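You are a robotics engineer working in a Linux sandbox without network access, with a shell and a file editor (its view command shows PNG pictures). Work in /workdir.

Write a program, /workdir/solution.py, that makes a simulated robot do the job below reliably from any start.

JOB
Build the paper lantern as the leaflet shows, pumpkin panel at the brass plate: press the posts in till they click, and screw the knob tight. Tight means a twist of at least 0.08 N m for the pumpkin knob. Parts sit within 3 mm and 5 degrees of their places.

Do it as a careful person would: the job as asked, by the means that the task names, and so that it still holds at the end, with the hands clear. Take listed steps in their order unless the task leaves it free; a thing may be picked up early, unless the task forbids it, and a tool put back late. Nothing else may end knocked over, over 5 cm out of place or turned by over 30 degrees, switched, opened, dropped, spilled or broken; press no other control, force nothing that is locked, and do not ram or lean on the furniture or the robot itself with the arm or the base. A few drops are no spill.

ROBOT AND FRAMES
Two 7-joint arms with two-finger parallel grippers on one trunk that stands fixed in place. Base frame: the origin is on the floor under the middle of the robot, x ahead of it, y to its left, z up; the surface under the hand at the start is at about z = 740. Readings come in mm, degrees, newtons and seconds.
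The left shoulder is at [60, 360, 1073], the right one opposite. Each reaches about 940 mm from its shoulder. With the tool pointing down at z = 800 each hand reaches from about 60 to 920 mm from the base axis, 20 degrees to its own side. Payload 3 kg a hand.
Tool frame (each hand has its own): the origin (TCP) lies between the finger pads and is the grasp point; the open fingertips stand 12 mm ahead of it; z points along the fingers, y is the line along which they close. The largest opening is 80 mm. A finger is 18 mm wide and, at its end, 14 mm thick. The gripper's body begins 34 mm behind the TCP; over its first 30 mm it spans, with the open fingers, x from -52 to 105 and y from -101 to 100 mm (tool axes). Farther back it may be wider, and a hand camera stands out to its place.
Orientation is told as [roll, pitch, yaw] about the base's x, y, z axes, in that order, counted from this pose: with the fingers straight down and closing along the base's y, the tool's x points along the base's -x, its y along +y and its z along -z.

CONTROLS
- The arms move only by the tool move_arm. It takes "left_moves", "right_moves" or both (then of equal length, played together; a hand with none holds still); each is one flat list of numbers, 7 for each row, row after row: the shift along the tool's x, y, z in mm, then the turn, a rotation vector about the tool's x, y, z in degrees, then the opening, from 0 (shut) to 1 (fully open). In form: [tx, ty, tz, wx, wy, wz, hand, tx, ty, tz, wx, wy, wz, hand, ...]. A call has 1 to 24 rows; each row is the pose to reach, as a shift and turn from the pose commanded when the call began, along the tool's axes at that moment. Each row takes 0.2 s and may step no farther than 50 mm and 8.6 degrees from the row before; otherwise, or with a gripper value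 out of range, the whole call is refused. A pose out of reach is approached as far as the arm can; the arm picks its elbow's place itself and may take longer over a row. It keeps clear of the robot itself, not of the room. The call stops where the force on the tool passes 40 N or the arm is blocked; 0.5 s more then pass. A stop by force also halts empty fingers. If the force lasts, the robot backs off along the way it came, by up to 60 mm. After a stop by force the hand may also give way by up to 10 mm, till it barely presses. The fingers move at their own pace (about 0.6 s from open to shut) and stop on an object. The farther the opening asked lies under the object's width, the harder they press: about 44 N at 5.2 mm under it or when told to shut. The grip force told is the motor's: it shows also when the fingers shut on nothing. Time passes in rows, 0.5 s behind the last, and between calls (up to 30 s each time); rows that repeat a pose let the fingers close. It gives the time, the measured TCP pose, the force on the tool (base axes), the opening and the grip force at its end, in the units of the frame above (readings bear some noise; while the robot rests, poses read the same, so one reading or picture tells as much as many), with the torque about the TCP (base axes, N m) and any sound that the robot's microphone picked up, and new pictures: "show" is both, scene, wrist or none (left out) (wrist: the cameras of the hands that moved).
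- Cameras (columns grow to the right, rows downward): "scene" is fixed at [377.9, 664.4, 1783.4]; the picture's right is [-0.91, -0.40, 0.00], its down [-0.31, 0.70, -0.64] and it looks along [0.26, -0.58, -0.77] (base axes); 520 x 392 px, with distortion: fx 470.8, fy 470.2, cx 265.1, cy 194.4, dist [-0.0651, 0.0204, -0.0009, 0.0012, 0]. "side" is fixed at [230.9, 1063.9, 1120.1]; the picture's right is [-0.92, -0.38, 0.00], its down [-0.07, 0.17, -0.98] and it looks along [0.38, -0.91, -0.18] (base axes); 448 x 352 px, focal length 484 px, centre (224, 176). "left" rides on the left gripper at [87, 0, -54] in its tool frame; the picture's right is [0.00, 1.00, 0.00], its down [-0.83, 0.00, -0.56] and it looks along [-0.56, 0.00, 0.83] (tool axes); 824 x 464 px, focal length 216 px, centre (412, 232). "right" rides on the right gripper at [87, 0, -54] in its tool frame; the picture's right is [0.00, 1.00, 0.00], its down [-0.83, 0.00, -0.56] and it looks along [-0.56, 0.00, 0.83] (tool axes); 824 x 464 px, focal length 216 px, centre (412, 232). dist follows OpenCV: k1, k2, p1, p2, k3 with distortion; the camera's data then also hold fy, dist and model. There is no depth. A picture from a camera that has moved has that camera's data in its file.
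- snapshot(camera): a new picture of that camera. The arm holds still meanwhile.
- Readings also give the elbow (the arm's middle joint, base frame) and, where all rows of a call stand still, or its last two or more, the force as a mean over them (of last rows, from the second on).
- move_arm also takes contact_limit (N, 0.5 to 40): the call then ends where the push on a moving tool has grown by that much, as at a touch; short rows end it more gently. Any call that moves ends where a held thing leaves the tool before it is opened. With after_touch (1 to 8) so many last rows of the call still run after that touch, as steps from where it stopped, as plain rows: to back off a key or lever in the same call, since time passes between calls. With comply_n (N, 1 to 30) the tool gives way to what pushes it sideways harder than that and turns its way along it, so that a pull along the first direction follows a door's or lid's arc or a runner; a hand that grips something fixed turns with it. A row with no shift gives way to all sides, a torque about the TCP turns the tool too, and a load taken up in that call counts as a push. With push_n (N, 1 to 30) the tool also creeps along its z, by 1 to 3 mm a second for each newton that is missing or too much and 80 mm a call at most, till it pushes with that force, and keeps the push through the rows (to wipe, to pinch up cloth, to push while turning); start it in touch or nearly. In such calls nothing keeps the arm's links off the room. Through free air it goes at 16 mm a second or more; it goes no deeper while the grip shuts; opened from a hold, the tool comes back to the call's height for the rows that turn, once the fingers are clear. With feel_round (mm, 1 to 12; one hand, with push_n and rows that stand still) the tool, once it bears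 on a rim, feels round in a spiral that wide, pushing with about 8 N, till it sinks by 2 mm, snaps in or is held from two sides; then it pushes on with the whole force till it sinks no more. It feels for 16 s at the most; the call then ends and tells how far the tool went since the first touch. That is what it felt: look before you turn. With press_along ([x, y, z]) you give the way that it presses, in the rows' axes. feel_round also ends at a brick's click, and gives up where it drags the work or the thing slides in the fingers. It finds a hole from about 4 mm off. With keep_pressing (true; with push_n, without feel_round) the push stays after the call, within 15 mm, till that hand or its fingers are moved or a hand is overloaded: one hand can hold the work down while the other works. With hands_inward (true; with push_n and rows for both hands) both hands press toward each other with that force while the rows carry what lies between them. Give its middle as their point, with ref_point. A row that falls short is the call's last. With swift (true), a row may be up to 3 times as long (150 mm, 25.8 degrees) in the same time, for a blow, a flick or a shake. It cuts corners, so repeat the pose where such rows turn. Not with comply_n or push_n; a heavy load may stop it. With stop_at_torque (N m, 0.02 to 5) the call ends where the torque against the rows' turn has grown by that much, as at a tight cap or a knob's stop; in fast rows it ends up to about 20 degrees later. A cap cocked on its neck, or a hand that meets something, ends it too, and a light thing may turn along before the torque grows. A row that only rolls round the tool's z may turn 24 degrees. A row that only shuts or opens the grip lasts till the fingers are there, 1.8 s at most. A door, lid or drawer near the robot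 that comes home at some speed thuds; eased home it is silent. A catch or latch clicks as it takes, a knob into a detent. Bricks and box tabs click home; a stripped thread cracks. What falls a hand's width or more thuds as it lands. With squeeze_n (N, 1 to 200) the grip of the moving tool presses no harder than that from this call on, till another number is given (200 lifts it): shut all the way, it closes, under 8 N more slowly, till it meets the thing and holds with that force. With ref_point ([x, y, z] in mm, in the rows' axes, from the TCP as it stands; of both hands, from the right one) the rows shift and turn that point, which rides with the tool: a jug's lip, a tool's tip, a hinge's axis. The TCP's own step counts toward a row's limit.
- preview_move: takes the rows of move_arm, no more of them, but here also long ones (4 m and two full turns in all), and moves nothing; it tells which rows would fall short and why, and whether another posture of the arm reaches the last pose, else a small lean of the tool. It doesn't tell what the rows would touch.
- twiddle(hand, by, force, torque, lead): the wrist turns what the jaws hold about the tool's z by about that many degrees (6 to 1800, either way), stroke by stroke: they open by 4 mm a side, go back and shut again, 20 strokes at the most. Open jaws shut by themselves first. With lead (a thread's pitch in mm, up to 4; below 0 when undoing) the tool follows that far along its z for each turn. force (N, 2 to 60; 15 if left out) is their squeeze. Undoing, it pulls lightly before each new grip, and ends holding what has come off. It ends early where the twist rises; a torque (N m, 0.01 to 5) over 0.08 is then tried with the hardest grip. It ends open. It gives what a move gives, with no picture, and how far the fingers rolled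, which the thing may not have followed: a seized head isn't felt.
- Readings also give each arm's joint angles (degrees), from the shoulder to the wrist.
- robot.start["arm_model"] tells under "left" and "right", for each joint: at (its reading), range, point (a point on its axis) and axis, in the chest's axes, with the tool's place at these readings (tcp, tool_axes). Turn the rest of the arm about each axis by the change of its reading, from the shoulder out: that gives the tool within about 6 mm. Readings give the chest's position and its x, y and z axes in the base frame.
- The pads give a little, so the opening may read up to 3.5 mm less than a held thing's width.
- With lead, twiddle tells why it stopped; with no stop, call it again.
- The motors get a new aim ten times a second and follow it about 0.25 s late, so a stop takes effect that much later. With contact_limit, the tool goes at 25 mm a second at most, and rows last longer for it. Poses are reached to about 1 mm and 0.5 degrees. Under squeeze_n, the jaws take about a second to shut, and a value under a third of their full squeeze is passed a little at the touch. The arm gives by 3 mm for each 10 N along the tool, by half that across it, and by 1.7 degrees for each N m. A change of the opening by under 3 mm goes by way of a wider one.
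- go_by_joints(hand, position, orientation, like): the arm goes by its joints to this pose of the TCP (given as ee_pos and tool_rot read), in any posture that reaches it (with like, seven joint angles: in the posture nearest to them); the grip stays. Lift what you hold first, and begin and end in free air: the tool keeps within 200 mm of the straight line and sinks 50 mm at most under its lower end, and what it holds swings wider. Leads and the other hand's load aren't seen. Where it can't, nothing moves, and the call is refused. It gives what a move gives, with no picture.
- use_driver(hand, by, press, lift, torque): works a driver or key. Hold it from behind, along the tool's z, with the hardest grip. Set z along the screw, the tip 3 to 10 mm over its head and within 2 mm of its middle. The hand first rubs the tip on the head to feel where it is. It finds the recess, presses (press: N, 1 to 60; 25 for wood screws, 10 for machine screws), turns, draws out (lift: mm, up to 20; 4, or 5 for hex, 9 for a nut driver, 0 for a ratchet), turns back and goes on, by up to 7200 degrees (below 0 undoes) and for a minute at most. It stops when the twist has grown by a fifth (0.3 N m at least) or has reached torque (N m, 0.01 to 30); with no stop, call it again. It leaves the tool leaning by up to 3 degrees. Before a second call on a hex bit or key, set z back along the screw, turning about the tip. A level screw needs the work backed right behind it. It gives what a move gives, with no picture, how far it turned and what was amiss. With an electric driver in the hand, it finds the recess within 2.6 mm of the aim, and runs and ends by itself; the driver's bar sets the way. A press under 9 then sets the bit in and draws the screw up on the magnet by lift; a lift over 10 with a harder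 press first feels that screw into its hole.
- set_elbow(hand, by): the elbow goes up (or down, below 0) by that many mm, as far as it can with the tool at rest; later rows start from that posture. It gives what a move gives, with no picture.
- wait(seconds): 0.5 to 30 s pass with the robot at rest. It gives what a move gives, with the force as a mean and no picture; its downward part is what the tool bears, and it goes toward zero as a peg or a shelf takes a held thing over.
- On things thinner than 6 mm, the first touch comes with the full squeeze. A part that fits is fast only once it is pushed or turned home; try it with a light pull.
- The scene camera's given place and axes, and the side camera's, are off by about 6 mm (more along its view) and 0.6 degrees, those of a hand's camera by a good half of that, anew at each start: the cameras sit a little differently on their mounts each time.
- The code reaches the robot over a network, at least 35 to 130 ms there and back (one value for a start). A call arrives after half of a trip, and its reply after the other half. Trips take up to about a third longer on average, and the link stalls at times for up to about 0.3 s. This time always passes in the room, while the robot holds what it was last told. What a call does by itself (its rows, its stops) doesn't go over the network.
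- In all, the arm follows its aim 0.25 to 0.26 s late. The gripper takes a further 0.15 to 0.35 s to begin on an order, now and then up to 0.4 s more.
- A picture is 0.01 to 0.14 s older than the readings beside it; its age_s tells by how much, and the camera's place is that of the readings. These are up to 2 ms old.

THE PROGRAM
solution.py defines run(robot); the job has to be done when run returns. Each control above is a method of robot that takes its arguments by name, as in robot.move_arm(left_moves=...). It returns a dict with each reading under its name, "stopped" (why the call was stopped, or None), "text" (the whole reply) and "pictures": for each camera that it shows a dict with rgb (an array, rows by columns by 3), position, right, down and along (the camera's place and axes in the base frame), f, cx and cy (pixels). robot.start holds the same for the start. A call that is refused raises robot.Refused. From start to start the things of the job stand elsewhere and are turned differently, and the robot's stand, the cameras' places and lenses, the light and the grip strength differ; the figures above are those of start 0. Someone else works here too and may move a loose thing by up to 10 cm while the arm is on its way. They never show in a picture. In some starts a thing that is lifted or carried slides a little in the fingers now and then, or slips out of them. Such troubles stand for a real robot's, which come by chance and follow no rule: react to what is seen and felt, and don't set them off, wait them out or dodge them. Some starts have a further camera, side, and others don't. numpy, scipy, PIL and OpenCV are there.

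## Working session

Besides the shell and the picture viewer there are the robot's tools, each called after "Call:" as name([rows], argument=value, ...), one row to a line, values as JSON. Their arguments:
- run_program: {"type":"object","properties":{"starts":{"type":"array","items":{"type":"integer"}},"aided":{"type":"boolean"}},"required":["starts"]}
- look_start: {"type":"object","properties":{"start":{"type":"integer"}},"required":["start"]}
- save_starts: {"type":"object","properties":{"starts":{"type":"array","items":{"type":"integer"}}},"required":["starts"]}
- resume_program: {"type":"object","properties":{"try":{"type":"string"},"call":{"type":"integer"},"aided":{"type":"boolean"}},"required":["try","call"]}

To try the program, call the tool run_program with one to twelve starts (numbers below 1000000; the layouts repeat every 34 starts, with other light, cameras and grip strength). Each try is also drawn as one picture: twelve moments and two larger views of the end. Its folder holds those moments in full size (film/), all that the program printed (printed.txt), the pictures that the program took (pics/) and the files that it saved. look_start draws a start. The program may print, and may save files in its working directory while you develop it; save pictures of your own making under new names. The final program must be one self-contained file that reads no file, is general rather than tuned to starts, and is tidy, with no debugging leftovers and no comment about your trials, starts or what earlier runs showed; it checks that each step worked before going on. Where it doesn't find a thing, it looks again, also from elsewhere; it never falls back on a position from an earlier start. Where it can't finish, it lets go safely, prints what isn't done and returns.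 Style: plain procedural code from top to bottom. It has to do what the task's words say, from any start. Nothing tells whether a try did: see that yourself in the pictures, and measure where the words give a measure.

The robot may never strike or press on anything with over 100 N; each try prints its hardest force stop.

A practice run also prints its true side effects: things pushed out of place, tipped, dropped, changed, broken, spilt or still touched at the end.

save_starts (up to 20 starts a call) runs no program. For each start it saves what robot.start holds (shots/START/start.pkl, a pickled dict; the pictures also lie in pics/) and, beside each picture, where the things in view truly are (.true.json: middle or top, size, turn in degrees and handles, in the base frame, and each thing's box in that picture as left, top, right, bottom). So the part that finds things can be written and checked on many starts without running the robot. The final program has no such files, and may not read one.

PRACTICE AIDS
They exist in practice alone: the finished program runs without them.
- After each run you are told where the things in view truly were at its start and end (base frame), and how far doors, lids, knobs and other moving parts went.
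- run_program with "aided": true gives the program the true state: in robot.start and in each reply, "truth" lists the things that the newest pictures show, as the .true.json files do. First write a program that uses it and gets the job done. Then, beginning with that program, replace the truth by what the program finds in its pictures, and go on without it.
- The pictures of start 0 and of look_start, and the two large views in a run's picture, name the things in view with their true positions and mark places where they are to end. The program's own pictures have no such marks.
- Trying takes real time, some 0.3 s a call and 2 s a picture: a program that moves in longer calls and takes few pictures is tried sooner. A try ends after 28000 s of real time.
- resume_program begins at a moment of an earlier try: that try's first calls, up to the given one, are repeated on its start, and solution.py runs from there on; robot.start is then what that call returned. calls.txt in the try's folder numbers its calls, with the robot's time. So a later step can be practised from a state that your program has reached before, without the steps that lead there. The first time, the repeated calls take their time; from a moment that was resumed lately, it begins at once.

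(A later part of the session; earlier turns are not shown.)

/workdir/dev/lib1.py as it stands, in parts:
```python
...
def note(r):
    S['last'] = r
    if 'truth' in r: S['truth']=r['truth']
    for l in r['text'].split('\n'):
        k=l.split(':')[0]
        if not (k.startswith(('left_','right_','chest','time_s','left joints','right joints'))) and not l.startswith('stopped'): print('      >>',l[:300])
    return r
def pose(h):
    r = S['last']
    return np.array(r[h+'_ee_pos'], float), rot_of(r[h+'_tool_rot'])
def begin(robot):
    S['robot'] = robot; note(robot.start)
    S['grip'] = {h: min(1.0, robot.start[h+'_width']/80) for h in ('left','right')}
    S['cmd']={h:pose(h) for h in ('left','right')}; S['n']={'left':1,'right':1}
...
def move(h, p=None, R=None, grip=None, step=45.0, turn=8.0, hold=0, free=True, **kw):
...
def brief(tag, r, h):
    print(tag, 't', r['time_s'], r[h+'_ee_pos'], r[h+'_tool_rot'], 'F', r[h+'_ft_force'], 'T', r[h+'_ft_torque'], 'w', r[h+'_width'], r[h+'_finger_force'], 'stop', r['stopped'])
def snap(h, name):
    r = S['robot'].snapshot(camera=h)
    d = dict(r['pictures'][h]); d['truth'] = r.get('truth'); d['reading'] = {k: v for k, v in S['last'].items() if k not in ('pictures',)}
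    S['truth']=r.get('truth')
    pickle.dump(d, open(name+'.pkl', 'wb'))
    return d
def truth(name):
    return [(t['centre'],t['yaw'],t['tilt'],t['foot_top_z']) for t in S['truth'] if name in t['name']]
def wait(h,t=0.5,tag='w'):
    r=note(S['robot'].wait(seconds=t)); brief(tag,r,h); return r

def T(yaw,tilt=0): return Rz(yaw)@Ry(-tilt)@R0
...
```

View /tmp/a.png

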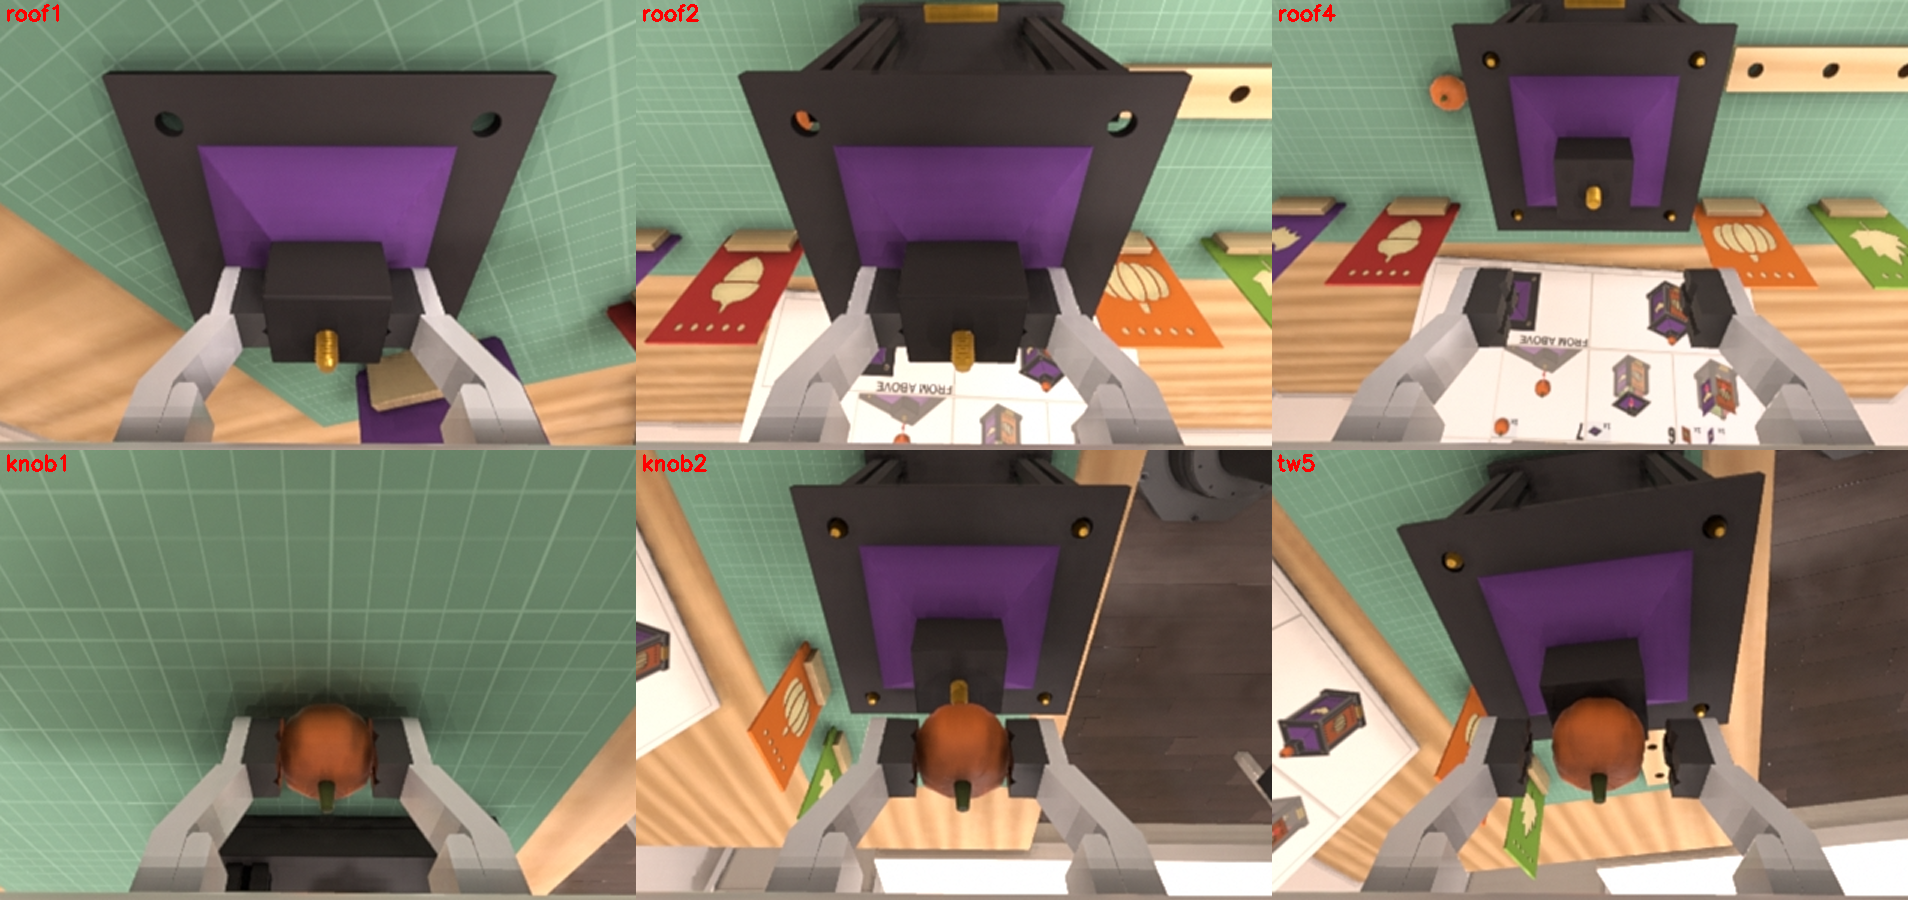

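```bash
cd /workdir; grep -n "stops so far" runs/007_start0/printed.txt | head -3 | cut -c1-150; grep -n "" runs/007_start0/printed.txt | sed -n 34,42p | cut -c1-150; tail -22 runs/007_start0/calls.txt
cat > dev/e6.py <<'E'
def run(robot):
    begin(robot)
    h='right'; snap(h,'s'); print(truth('knob'),truth('roof'))
    p,R=pose(h)
    r=move(h,R=T(20)); r=move(h,R=T(110))
    r=move(h,grip=0,hold=6,squeeze_n=40); brief('grip',r,h)
    def turn(a,n,push,hold):
        rows=[]
        for i in list(range(1,n+1))+[n]*hold: rows+=[0,0,0,0,0,i*a/n,0]
        r=note(robot.move_arm(right_moves=rows,push_n=push,keep_pressing=True)); return r
    r=turn(0,1,12,12); brief('press',r,h)
    for k in range(50):
        r=turn(4,2,12,6); 
        t=[note(robot.wait(seconds=1.5))['right_ft_torque'][2] for i in range(3)]
        print(k,r['right_ee_pos'],r['right_tool_rot'][2],r['right_ft_force'][2],r['right_ft_torque'][2],t,'knob',truth('knob')[0][1],'roof',truth('roof')[0][1],'foot',truth('foot')[0][1],r['stopped'])
E
cat dev/lib1.py dev/e6.py | sed "s/if not (k.startswith(('left_'/if not (k.startswith(('stops so','left_'/" > solution.py
```

```text
1:      >> stops so far: 1, the hardest at 40 N
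2:      >> stops so far: 1, the hardest at 40 N
3:      >> stops so far: 1, the hardest at 40 N
34:down t 159.2 [695.0, 15.0, 938.2] [-0.2, 0.1, 90.0] F [-0.5, -0.1, 0.4] T [-0.03, 0.0, -0.04] w 27.7 25.9 stop stopped in row 6 (right hand): the f
35:[([695.0, 16.0, 937.0], -132.0, 0, [922.0, 951.0])]
36:      >> stops so far: 1, the hardest at 40 N
37:turn t 160.6 [695.0, 15.5, 935.6] [-0.2, 0.0, 69.0] F [0.3, -0.7, 0.3] T [0.0, 0.0, -0.01] w 27.6 25.8 stop None
38:[([695.0, 16.0, 934.0], -153.0, 0, [920.0, 948.0])] [([695.0, 15.0, 757.0], -90.0, 0, [746.0, 768.0])]
39:      >> stops so far: 1, the hardest at 40 N
40:turn t 161.8 [694.8, 15.6, 935.5] [-0.2, 0.0, 47.9] F [-1.0, 1.3, 4.0] T [-0.04, 0.02, 0.02] w 27.6 26.0 stop None
41:[([695.0, 16.0, 934.0], -174.0, 0, [920.0, 948.0])] [([695.0, 15.0, 757.0], -90.0, 0, [746.0, 768.0])]
42:      >> stops so far: 1, the hardest at 40 N
112 162.9 s move_arm
113 164.1 s move_arm
114 165.2 s move_arm
115 166.4 s move_arm
116 167.5 s move_arm
117 168.7 s move_arm
118 197.3 s twiddle
119 197.4 s snapshot
120 226.7 s twiddle
121 226.7 s snapshot
122 256.3 s twiddle
123 256.4 s snapshot
124 285.4 s twiddle
125 285.5 s snapshot
126 315.1 s twiddle
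127 315.1 s snapshot
128 350.1 s twiddle
129 350.2 s snapshot
130 363.7 s twiddle
131 363.8 s snapshot
132 376.7 s twiddle
133 376.8 s snapshot
```

Call:
resume_program(try="runs/007_start0", call=127, aided=true)

```text
start 0: the program ran to its end; ended at 742 s after 205 calls; force stops 0; side effects: la knob is still touched; picture: runs/008_start0/film.png
truly, at the start (base frame, mm): battery tea light middle [578.0, 15.0, 759.0], turned 50.0 degrees; pumpkin lantern panel middle [845.0, 165.0, 800.0], turned -90.0 degrees; bat lantern panel middle [845.0, -305.0, 800.0], turned -90.0 degrees; leaf lantern panel middle [845.0, 295.0, 800.0], turned -90.0 degrees; acorn lantern panel middle [845.0, -175.0, 800.0], turned -90.0 degrees; lantern roof middle [734.0, -306.0, 771.0], turned 150.0 degrees; corner post middle [690.0, 335.0, 812.0], turned -90.0 degrees; corner post middle [690.0, 273.0, 812.0], turned -90.0 degrees; corner post middle [690.0, 211.0, 812.0], turned -90.0 degrees; corner post middle [690.0, 149.0, 812.0], turned -90.0 degrees; pumpkin knob middle [710.0, -111.0, 760.0], turned -132.0 degrees; lantern foot middle [790.0, -5.0, 757.0], turned -90.0 degrees; lantern project board middle [760.0, -5.0, 754.0], turned -90.0 degrees
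truly, at the end (base frame, mm): battery tea light middle [697.0, 17.0, 780.0], turned 48.0 degrees; pumpkin lantern panel middle [845.0, 165.0, 800.0], turned -90.0 degrees; bat lantern panel middle [845.0, -305.0, 800.0], turned -90.0 degrees; leaf lantern panel middle [845.0, 295.0, 800.0], turned -90.0 degrees; acorn lantern panel middle [845.0, -175.0, 800.0], turned -90.0 degrees; lantern roof middle [695.0, 17.0, 897.0], turned 179.0 degrees; corner post middle [650.0, 65.0, 816.0], turned -91.0 degrees; corner post middle [648.0, -29.0, 816.0], turned -91.0 degrees; corner post middle [744.0, 64.0, 816.0], turned -91.0 degrees; corner post middle [742.0, -30.0, 816.0], turned -91.0 degrees; pumpkin knob middle [695.0, 17.0, 928.0], turned -136.0 degrees; lantern foot middle [696.0, 18.0, 757.0], turned -91.0 degrees; lantern project board middle [760.0, -5.0, 754.0], turned -90.0 degrees; lantern leaflet middle [1050.0, 6.0, 873.0], turned -95.0 degrees
.01, 0.0, -0.03] knob -40.0 roof 180.0 foot -90.0 None
25 [695.6, 15.0, 929.6] 5.8 12.2 0.02 [0.02, -0.02, 0.02] knob -44.0 roof 180.0 foot -90.0 None
26 [695.6, 14.9, 929.6] 2.0 12.0 0.0 [-0.03, -0.03, -0.04] knob -48.0 roof 180.0 foot -90.0 None
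27 [695.6, 14.9, 929.6] -2.2 12.5 0.02 [-0.03, 0.0, 0.01] knob -51.0 roof 180.0 foot -90.0 None
28 [695.6, 14.8, 929.6] -6.1 12.5 0.0 [0.0, -0.01, 0.02] knob -55.0 roof 180.0 foot -90.0 None
29 [695.6, 14.9, 929.6] -10.1 11.3 0.03 [-0.03, -0.01, 0.01] knob -59.0 roof 180.0 foot -90.0 None
30 [695.5, 14.8, 929.6] -14.1 13.8 0.0 [0.0, 0.01, 0.0] knob -63.0 roof 180.0 foot -90.0 None
31 [695.6, 14.8, 929.5] -18.2 12.5 0.0 [-0.01, 0.0, 0.0] knob -67.0 roof 180.0 foot -90.0 None
32 [695.4, 14.7, 929.5] -22.0 11.8 0.02 [-0.03, 0.0, -0.04] knob -71.0 roof 180.0 foot -90.0 None
33 [695.6, 14.8, 929.5] -26.2 11.7 0.01 [0.03, -0.01, -0.02] knob -75.0 roof 180.0 foot -90.0 None
34 [695.6, 14.7, 929.5] -30.0 10.7 0.0 [-0.02, -0.02, -0.03] knob -78.0 roof 180.0 foot -90.0 None
35 [695.6, 14.7, 929.4] -34.2 11.4 -0.01 [-0.02, -0.04, -0.02] knob -82.0 roof 180.0 foot -90.0 None
36 [695.6, 14.7, 929.4] -38.1 12.3 0.02 [0.02, -0.02, -0.03] knob -86.0 roof 180.0 foot -90.0 None
37 [695.6, 14.8, 929.4] -42.2 12.5 0.01 [-0.02, -0.01, 0.0] knob -90.0 roof 180.0 foot -90.0 None
38 [695.6, 14.8, 929.4] -46.0 12.0 -0.04 [-0.01, 0.0, -0.05] knob -94.0 roof 180.0 foot -90.0 None
39 [695.5, 14.7, 929.3] -50.1 10.1 0.01 [0.01, -0.02, -0.04] knob -98.0 roof 180.0 foot -90.0 None
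40 [695.5, 14.8, 929.3] -54.2 12.4 -0.01 [0.0, -0.01, -0.06] knob -102.0 roof 180.0 foot -90.0 None
41 [695.5, 14.8, 929.3] -58.0 10.9 -0.01 [-0.01, 0.0, 0.02] knob -106.0 roof 180.0 foot -90.0 None
42 [695.6, 14.8, 929.3] -62.1 12.5 0.01 [0.01, -0.01, 0.0] knob -110.0 roof 180.0 foot -90.0 None
43 [695.4, 14.9, 929.3] -66.2 12.8 0.01 [0.04, -0.01, 0.0] knob -114.0 roof 180.0 foot -90.0 None
44 [695.4, 15.0, 929.3] -69.9 12.1 0.07 [0.02, 0.01, 0.0] knob -117.0 roof 179.0 foot -91.0 None
45 [695.6, 15.1, 929.3] -73.8 12.2 0.06 [0.02, 0.01, 0.04] knob -121.0 roof 179.0 foot -91.0 None
46 [695.4, 15.0, 929.2] -77.9 12.7 0.09 [0.08, 0.07, 0.03] knob -125.0 roof 179.0 foot -91.0 None
47 [695.4, 15.1, 929.2] -82.0 13.6 0.1 [0.07, 0.03, 0.02] knob -129.0 roof 179.0 foot -91.0 None
48 [695.4, 15.3, 929.2] -86.0 11.1 0.08 [0.06, 0.06, 0.06] knob -133.0 roof 179.0 foot -91.0 None
49 [695.3, 15.3, 929.2] -89.9 11.4 0.09 [0.08, 0.05, 0.06] knob -136.0 roof 179.0 foot -91.0 None
```

```bash
cd /workdir; cat $(ls -d runs/*|tail -1)/printed.txt | cut -c1-170 | tail -42
```

```text
8 [695.1, 15.4, 929.9] 74.0 12.3 -0.02 [-0.02, -0.01, 0.0] knob 23.0 roof 180.0 foot -90.0 None
9 [695.1, 15.4, 929.9] 69.9 12.3 0.0 [-0.01, -0.02, -0.02] knob 19.0 roof 180.0 foot -90.0 None
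10 [695.1, 15.4, 929.9] 65.8 11.7 0.0 [0.04, -0.04, 0.0] knob 15.0 roof 180.0 foot -90.0 None
11 [694.9, 15.4, 929.9] 62.0 10.9 0.02 [-0.01, -0.03, 0.02] knob 11.0 roof 180.0 foot -90.0 None
12 [694.8, 15.3, 929.8] 58.0 10.9 -0.02 [0.01, -0.04, 0.01] knob 7.0 roof 180.0 foot -90.0 None
13 [695.1, 15.3, 929.8] 53.6 12.1 0.02 [0.01, 0.01, 0.0] knob 3.0 roof 180.0 foot -90.0 None
14 [695.1, 15.4, 929.8] 49.8 12.8 0.01 [0.03, 0.04, -0.01] knob -1.0 roof 180.0 foot -90.0 None
15 [695.0, 15.4, 929.8] 45.9 11.1 0.04 [0.03, -0.03, 0.0] knob -5.0 roof 180.0 foot -90.0 None
16 [695.2, 15.4, 929.8] 41.8 12.4 0.04 [-0.03, 0.01, 0.01] knob -9.0 roof 180.0 foot -90.0 None
17 [695.1, 15.3, 929.8] 37.8 11.7 0.02 [0.05, -0.02, -0.02] knob -13.0 roof 180.0 foot -90.0 None
18 [695.2, 15.4, 929.8] 33.9 11.7 0.0 [0.03, 0.0, -0.02] knob -17.0 roof 180.0 foot -90.0 None
19 [695.2, 15.3, 929.7] 29.7 13.0 0.01 [0.0, -0.03, -0.02] knob -21.0 roof 180.0 foot -90.0 None
20 [695.1, 15.2, 929.7] 25.8 13.2 0.0 [-0.04, 0.0, -0.04] knob -25.0 roof 180.0 foot -90.0 None
21 [695.2, 15.2, 929.7] 21.8 11.7 0.01 [0.02, 0.01, 0.01] knob -29.0 roof 180.0 foot -90.0 None
22 [695.2, 15.2, 929.7] 17.8 10.7 -0.03 [-0.01, 0.03, -0.02] knob -32.0 roof 180.0 foot -90.0 None
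23 [695.3, 15.2, 929.7] 13.6 12.0 0.0 [-0.01, 0.02, 0.0] knob -37.0 roof 180.0 foot -90.0 None
24 [695.5, 15.0, 929.7] 9.9 12.6 -0.02 [0.01, 0.0, -0.03] knob -40.0 roof 180.0 foot -90.0 None
25 [695.6, 15.0, 929.6] 5.8 12.2 0.02 [0.02, -0.02, 0.02] knob -44.0 roof 180.0 foot -90.0 None
26 [695.6, 14.9, 929.6] 2.0 12.0 0.0 [-0.03, -0.03, -0.04] knob -48.0 roof 180.0 foot -90.0 None
27 [695.6, 14.9, 929.6] -2.2 12.5 0.02 [-0.03, 0.0, 0.01] knob -51.0 roof 180.0 foot -90.0 None
28 [695.6, 14.8, 929.6] -6.1 12.5 0.0 [0.0, -0.01, 0.02] knob -55.0 roof 180.0 foot -90.0 None
29 [695.6, 14.9, 929.6] -10.1 11.3 0.03 [-0.03, -0.01, 0.01] knob -59.0 roof 180.0 foot -90.0 None
30 [695.5, 14.8, 929.6] -14.1 13.8 0.0 [0.0, 0.01, 0.0] knob -63.0 roof 180.0 foot -90.0 None
31 [695.6, 14.8, 929.5] -18.2 12.5 0.0 [-0.01, 0.0, 0.0] knob -67.0 roof 180.0 foot -90.0 None
32 [695.4, 14.7, 929.5] -22.0 11.8 0.02 [-0.03, 0.0, -0.04] knob -71.0 roof 180.0 foot -90.0 None
33 [695.6, 14.8, 929.5] -26.2 11.7 0.01 [0.03, -0.01, -0.02] knob -75.0 roof 180.0 foot -90.0 None
34 [695.6, 14.7, 929.5] -30.0 10.7 0.0 [-0.02, -0.02, -0.03] knob -78.0 roof 180.0 foot -90.0 None
35 [695.6, 14.7, 929.4] -34.2 11.4 -0.01 [-0.02, -0.04, -0.02] knob -82.0 roof 180.0 foot -90.0 None
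36 [695.6, 14.7, 929.4] -38.1 12.3 0.02 [0.02, -0.02, -0.03] knob -86.0 roof 180.0 foot -90.0 None
37 [695.6, 14.8, 929.4] -42.2 12.5 0.01 [-0.02, -0.01, 0.0] knob -90.0 roof 180.0 foot -90.0 None
38 [695.6, 14.8, 929.4] -46.0 12.0 -0.04 [-0.01, 0.0, -0.05] knob -94.0 roof 180.0 foot -90.0 None
39 [695.5, 14.7, 929.3] -50.1 10.1 0.01 [0.01, -0.02, -0.04] knob -98.0 roof 180.0 foot -90.0 None
40 [695.5, 14.8, 929.3] -54.2 12.4 -0.01 [0.0, -0.01, -0.06] knob -102.0 roof 180.0 foot -90.0 None
41 [695.5, 14.8, 929.3] -58.0 10.9 -0.01 [-0.01, 0.0, 0.02] knob -106.0 roof 180.0 foot -90.0 None
42 [695.6, 14.8, 929.3] -62.1 12.5 0.01 [0.01, -0.01, 0.0] knob -110.0 roof 180.0 foot -90.0 None
43 [695.4, 14.9, 929.3] -66.2 12.8 0.01 [0.04, -0.01, 0.0] knob -114.0 roof 180.0 foot -90.0 None
44 [695.4, 15.0, 929.3] -69.9 12.1 0.07 [0.02, 0.01, 0.0] knob -117.0 roof 179.0 foot -91.0 None
45 [695.6, 15.1, 929.3] -73.8 12.2 0.06 [0.02, 0.01, 0.04] knob -121.0 roof 179.0 foot -91.0 None
46 [695.4, 15.0, 929.2] -77.9 12.7 0.09 [0.08, 0.07, 0.03] knob -125.0 roof 179.0 foot -91.0 None
47 [695.4, 15.1, 929.2] -82.0 13.6 0.1 [0.07, 0.03, 0.02] knob -129.0 roof 179.0 foot -91.0 None
48 [695.4, 15.3, 929.2] -86.0 11.1 0.08 [0.06, 0.06, 0.06] knob -133.0 roof 179.0 foot -91.0 None
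49 [695.3, 15.3, 929.2] -89.9 11.4 0.09 [0.08, 0.05, 0.06] knob -136.0 roof 179.0 foot -91.0 None
```

```bash
cd /workdir; ls; ls dev runs; cat dev/lib1.py; cat dev/fit0.py
```

```text
dev
mont.py
pics
runs
shots
solution.py
start0
tab.py
dev:
cal0.pkl
e1.py
e2.py
e3.py
e4.py
e5.py
e6.py
fit0.py
lib0.py
lib1.py
m1.py
m2.py
m3.py
v.py
z.py

runs:
003_start0
004_start0
005_start0
006_start0
007_start0
008_start0
import numpy as np, pickle, time
from scipy.spatial.transform import Rotation as Rot
R0 = np.diag([-1.0, 1.0, -1.0])
S = {}
def Rz(a): return Rot.from_euler('z',a,degrees=True).as_matrix()
def Ry(a): return Rot.from_euler('y',a,degrees=True).as_matrix()
def Rx(a): return Rot.from_euler('x',a,degrees=True).as_matrix()
def rot_of(rpy): return Rot.from_euler('xyz', rpy, degrees=True).as_matrix() @ R0
def rv(R): return Rot.from_matrix(R).as_rotvec(degrees=True)
def mat(w): return Rot.from_rotvec(w,degrees=True).as_matrix()
def note(r):
    S['last'] = r
    if 'truth' in r: S['truth']=r['truth']
    for l in r['text'].split('\n'):
        k=l.split(':')[0]
        if not (k.startswith(('left_','right_','chest','time_s','left joints','right joints'))) and not l.startswith('stopped'): print('      >>',l[:300])
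    return r
def pose(h):
    r = S['last']
    return np.array(r[h+'_ee_pos'], float), rot_of(r[h+'_tool_rot'])
def begin(robot):
    S['robot'] = robot; note(robot.start)
    S['grip'] = {h: min(1.0, robot.start[h+'_width']/80) for h in ('left','right')}
    S['cmd']={h:pose(h) for h in ('left','right')}; S['n']={'left':1,'right':1}
def resync(h,keep=False):
    S['cmd'][h]=(pose(h)[0],S['cmd'][h][1] if keep else pose(h)[1]); S['n'][h]=1
def move(h, p=None, R=None, grip=None, step=45.0, turn=8.0, hold=0, free=True, **kw):
    if grip is not None: S['grip'][h] = grip
    p0,Ra=S['cmd'][h]
    pt = p0 if p is None else np.array(p, float)
    Rt = Ra if R is None else R
    while True:
        p0, Ra = S['cmd'][h]
        d = Ra.T @ (pt - p0); w = rv(Ra.T @ Rt)
        n = max(1, int(np.ceil(max(np.linalg.norm(d)/step, np.linalg.norm(w)/turn))))
        m = min(n, 24 - hold)
        rows = []
        for k in list(range(1, m+1)) + [m]*hold:
            rows += list(d*k/n) + list(w*k/n) + [S['grip'][h]]
        r = note(S['robot'].move_arm(**{h+'_moves': [float(v) for v in rows]}, **kw))
        pc,Rc=p0+Ra@d*m/n,Ra@mat(w*m/n)
        pm,Rm=pose(h)
        if r['stopped'] or 'push_n' in kw:
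            resync(h,np.linalg.norm(w)<1); return r
        if 'out of reach' in r['text']:
            resync(h); return r
        if np.linalg.norm(pm-pc)>2 and free: print('   OFF',(pm-pc).round(1))
        if free and np.linalg.norm(pm-pc)<2.5:
            S['n'][h]+=1; g=max(0.15,1/S['n'][h]); pc=pc+g*(pm-pc); Rc=mat(g*rv(Rm@Rc.T))@Rc
        S['cmd'][h]=(pc,Rc)
        if m == n: return r
def brief(tag, r, h):
    print(tag, 't', r['time_s'], r[h+'_ee_pos'], r[h+'_tool_rot'], 'F', r[h+'_ft_force'], 'T', r[h+'_ft_torque'], 'w', r[h+'_width'], r[h+'_finger_force'], 'stop', r['stopped'])
def snap(h, name):
    r = S['robot'].snapshot(camera=h)
    d = dict(r['pictures'][h]); d['truth'] = r.get('truth'); d['reading'] = {k: v for k, v in S['last'].items() if k not in ('pictures',)}
    S['truth']=r.get('truth')
    pickle.dump(d, open(name+'.pkl', 'wb'))
    return d
def truth(name):
    return [(t['centre'],t['yaw'],t['tilt'],t['foot_top_z']) for t in S['truth'] if name in t['name']]
def wait(h,t=0.5,tag='w'):
    r=note(S['robot'].wait(seconds=t)); brief(tag,r,h); return r

def T(yaw,tilt=0): return Rz(yaw)@Ry(-tilt)@R0
def footpose(h):
    c,yaw,_,_=truth('foot')[0]; return np.array([c[0],c[1],762.]),yaw+90
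import pickle,numpy as np,cv2
from scipy.spatial.transform import Rotation as Rot
from scipy.optimize import least_squares
from scipy.ndimage import map_coordinates
def cam_of(pic,c=np.zeros(6)):
    A=np.array([pic['right'],pic['down'],pic['along']],float)
    u,_,vt=np.linalg.svd(A); A=u@vt
    return np.array(pic['position'])+c[:3]@A, Rot.from_rotvec(np.radians(c[3:6])).as_matrix()@A
def proj(pic,P,c=np.zeros(6)):
    p,A=cam_of(pic,c); q=(np.asarray(P,float)-p)@A.T
    return q[...,:2]/q[...,2:]*pic['f']+[pic['cx']-.5,pic['cy']-.5]
def ray(pic,uv,c=np.zeros(6)):
    p,A=cam_of(pic,c); uv=np.asarray(uv,float)
    d=np.concatenate([(uv-[pic['cx']-.5,pic['cy']-.5])/pic['f'],np.ones(uv.shape[:-1]+(1,))],-1)@A
    return p,d
def onplane(pic,uv,k,val,c=np.zeros(6)):
    p,d=ray(pic,uv,c); return p+d*((val-p[k])/d[...,k])[...,None]
def seg(a,b,n,m=0.12):
    a=np.array(a,float);b=np.array(b,float);t=np.linspace(m,1-m,n)[:,None]
    return np.hstack([a+(b-a)*t,np.tile((b-a)/np.linalg.norm(b-a),(n,1))])
def square(cx,cy,hx,hy,z,n,sides=(0,1,2,3)):
    c=[(cx-hx,cy-hy,z),(cx+hx,cy-hy,z),(cx+hx,cy+hy,z),(cx-hx,cy+hy,z)]
    return np.vstack([seg(c[i],c[(i+1)%4],n) for i in sides])
def circ(cx,cy,r,z,n,a0=0,a1=360):
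    a=np.radians(np.linspace(a0,a1,n,endpoint=False))
    return np.c_[cx+r*np.cos(a),cy+r*np.sin(a),z+0*a,-np.sin(a),np.cos(a),0*a]
def find(pic,E,c,rng):
    im=pic['rgb'].astype(np.float32)
    uv=proj(pic,E[:,:3],c); t=proj(pic,E[:,:3]+0.1*E[:,3:6],c)-uv; t/=np.linalg.norm(t,axis=1)[:,None]
    n=np.c_[t[:,1],-t[:,0]]
    s=np.arange(-rng-1,rng+1.01,0.25)
    pr=0
    for o in(-1,0,1):
        q=uv[:,None]+n[:,None]*s[None,:,None]+o*t[:,None]
        pr=pr+np.stack([map_coordinates(im[...,k],[q[...,1],q[...,0]],order=1,mode='nearest') for k in range(3)],-1)/3
    g=np.linalg.norm(pr[:,6:]-pr[:,:-6],axis=2); s2=s[3:-3]
    k=np.clip(np.argmax(g*np.exp(-.5*(s2/rng/1.2)**2),1),3,len(s2)-4); i=np.arange(len(k))
    w=np.stack([g[i,k+j] for j in range(-3,4)],1); w=w-w.min(1,keepdims=True)+1e-6
    off=s2[k]+(w*np.arange(-3,4)*.25).sum(1)/w.sum(1)
    ok=(g[i,k]>8)&(uv[:,0]>3)&(uv[:,0]<820)&(uv[:,1]>3)&(uv[:,1]<405)
    return uv+n*off[:,None],n,ok
def fit(pics,model,x0,free,rngs=(8,5,3,2,1.5,1.5),prior=None):
    # model(x,i)->E,c
    x=dict(x0)
    for rng in rngs:
        obs=[find(p,*model(x,i),rng) for i,p in enumerate(pics)]
        def res(v):
            y=dict(x);y.update(zip(free,v));o=[]
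            for i,p in enumerate(pics):
                E,c=model(y,i);q,n,ok=obs[i]
                o.append((((proj(p,E[:,:3],c)-q)*n).sum(1))[ok])
            if prior: o.append([(y[k]-x0[k])/s*0.3 for k,s in prior.items()])
            return np.concatenate(o)
        r=least_squares(res,[x[k] for k in free],loss='cauchy',f_scale=max(0.3,rng/5)); x.update(zip(free,r.x))
    print('rms',np.median(abs(r.fun)).round(3),'inl',(abs(r.fun)<.6).mean().round(2),{k:round(float(x[k]),2) for k in free})
    return x
def draw(pic,E,c,sc=4,pad=15):
    uv=proj(pic,E[:,:3],c); x0,y0=np.maximum(uv.min(0)-pad,0).astype(int);x1,y1=(uv.max(0)+pad).astype(int)
    im=cv2.resize((255*(pic['rgb'][y0:y1,x0:x1]/255.)**.7).astype(np.uint8),None,fx=sc,fy=sc,interpolation=cv2.INTER_CUBIC)
    for u,v in uv: cv2.circle(im,(int((u-x0+.5)*sc),int((v-y0+.5)*sc)),1,(255,0,0),-1)
    return im
```

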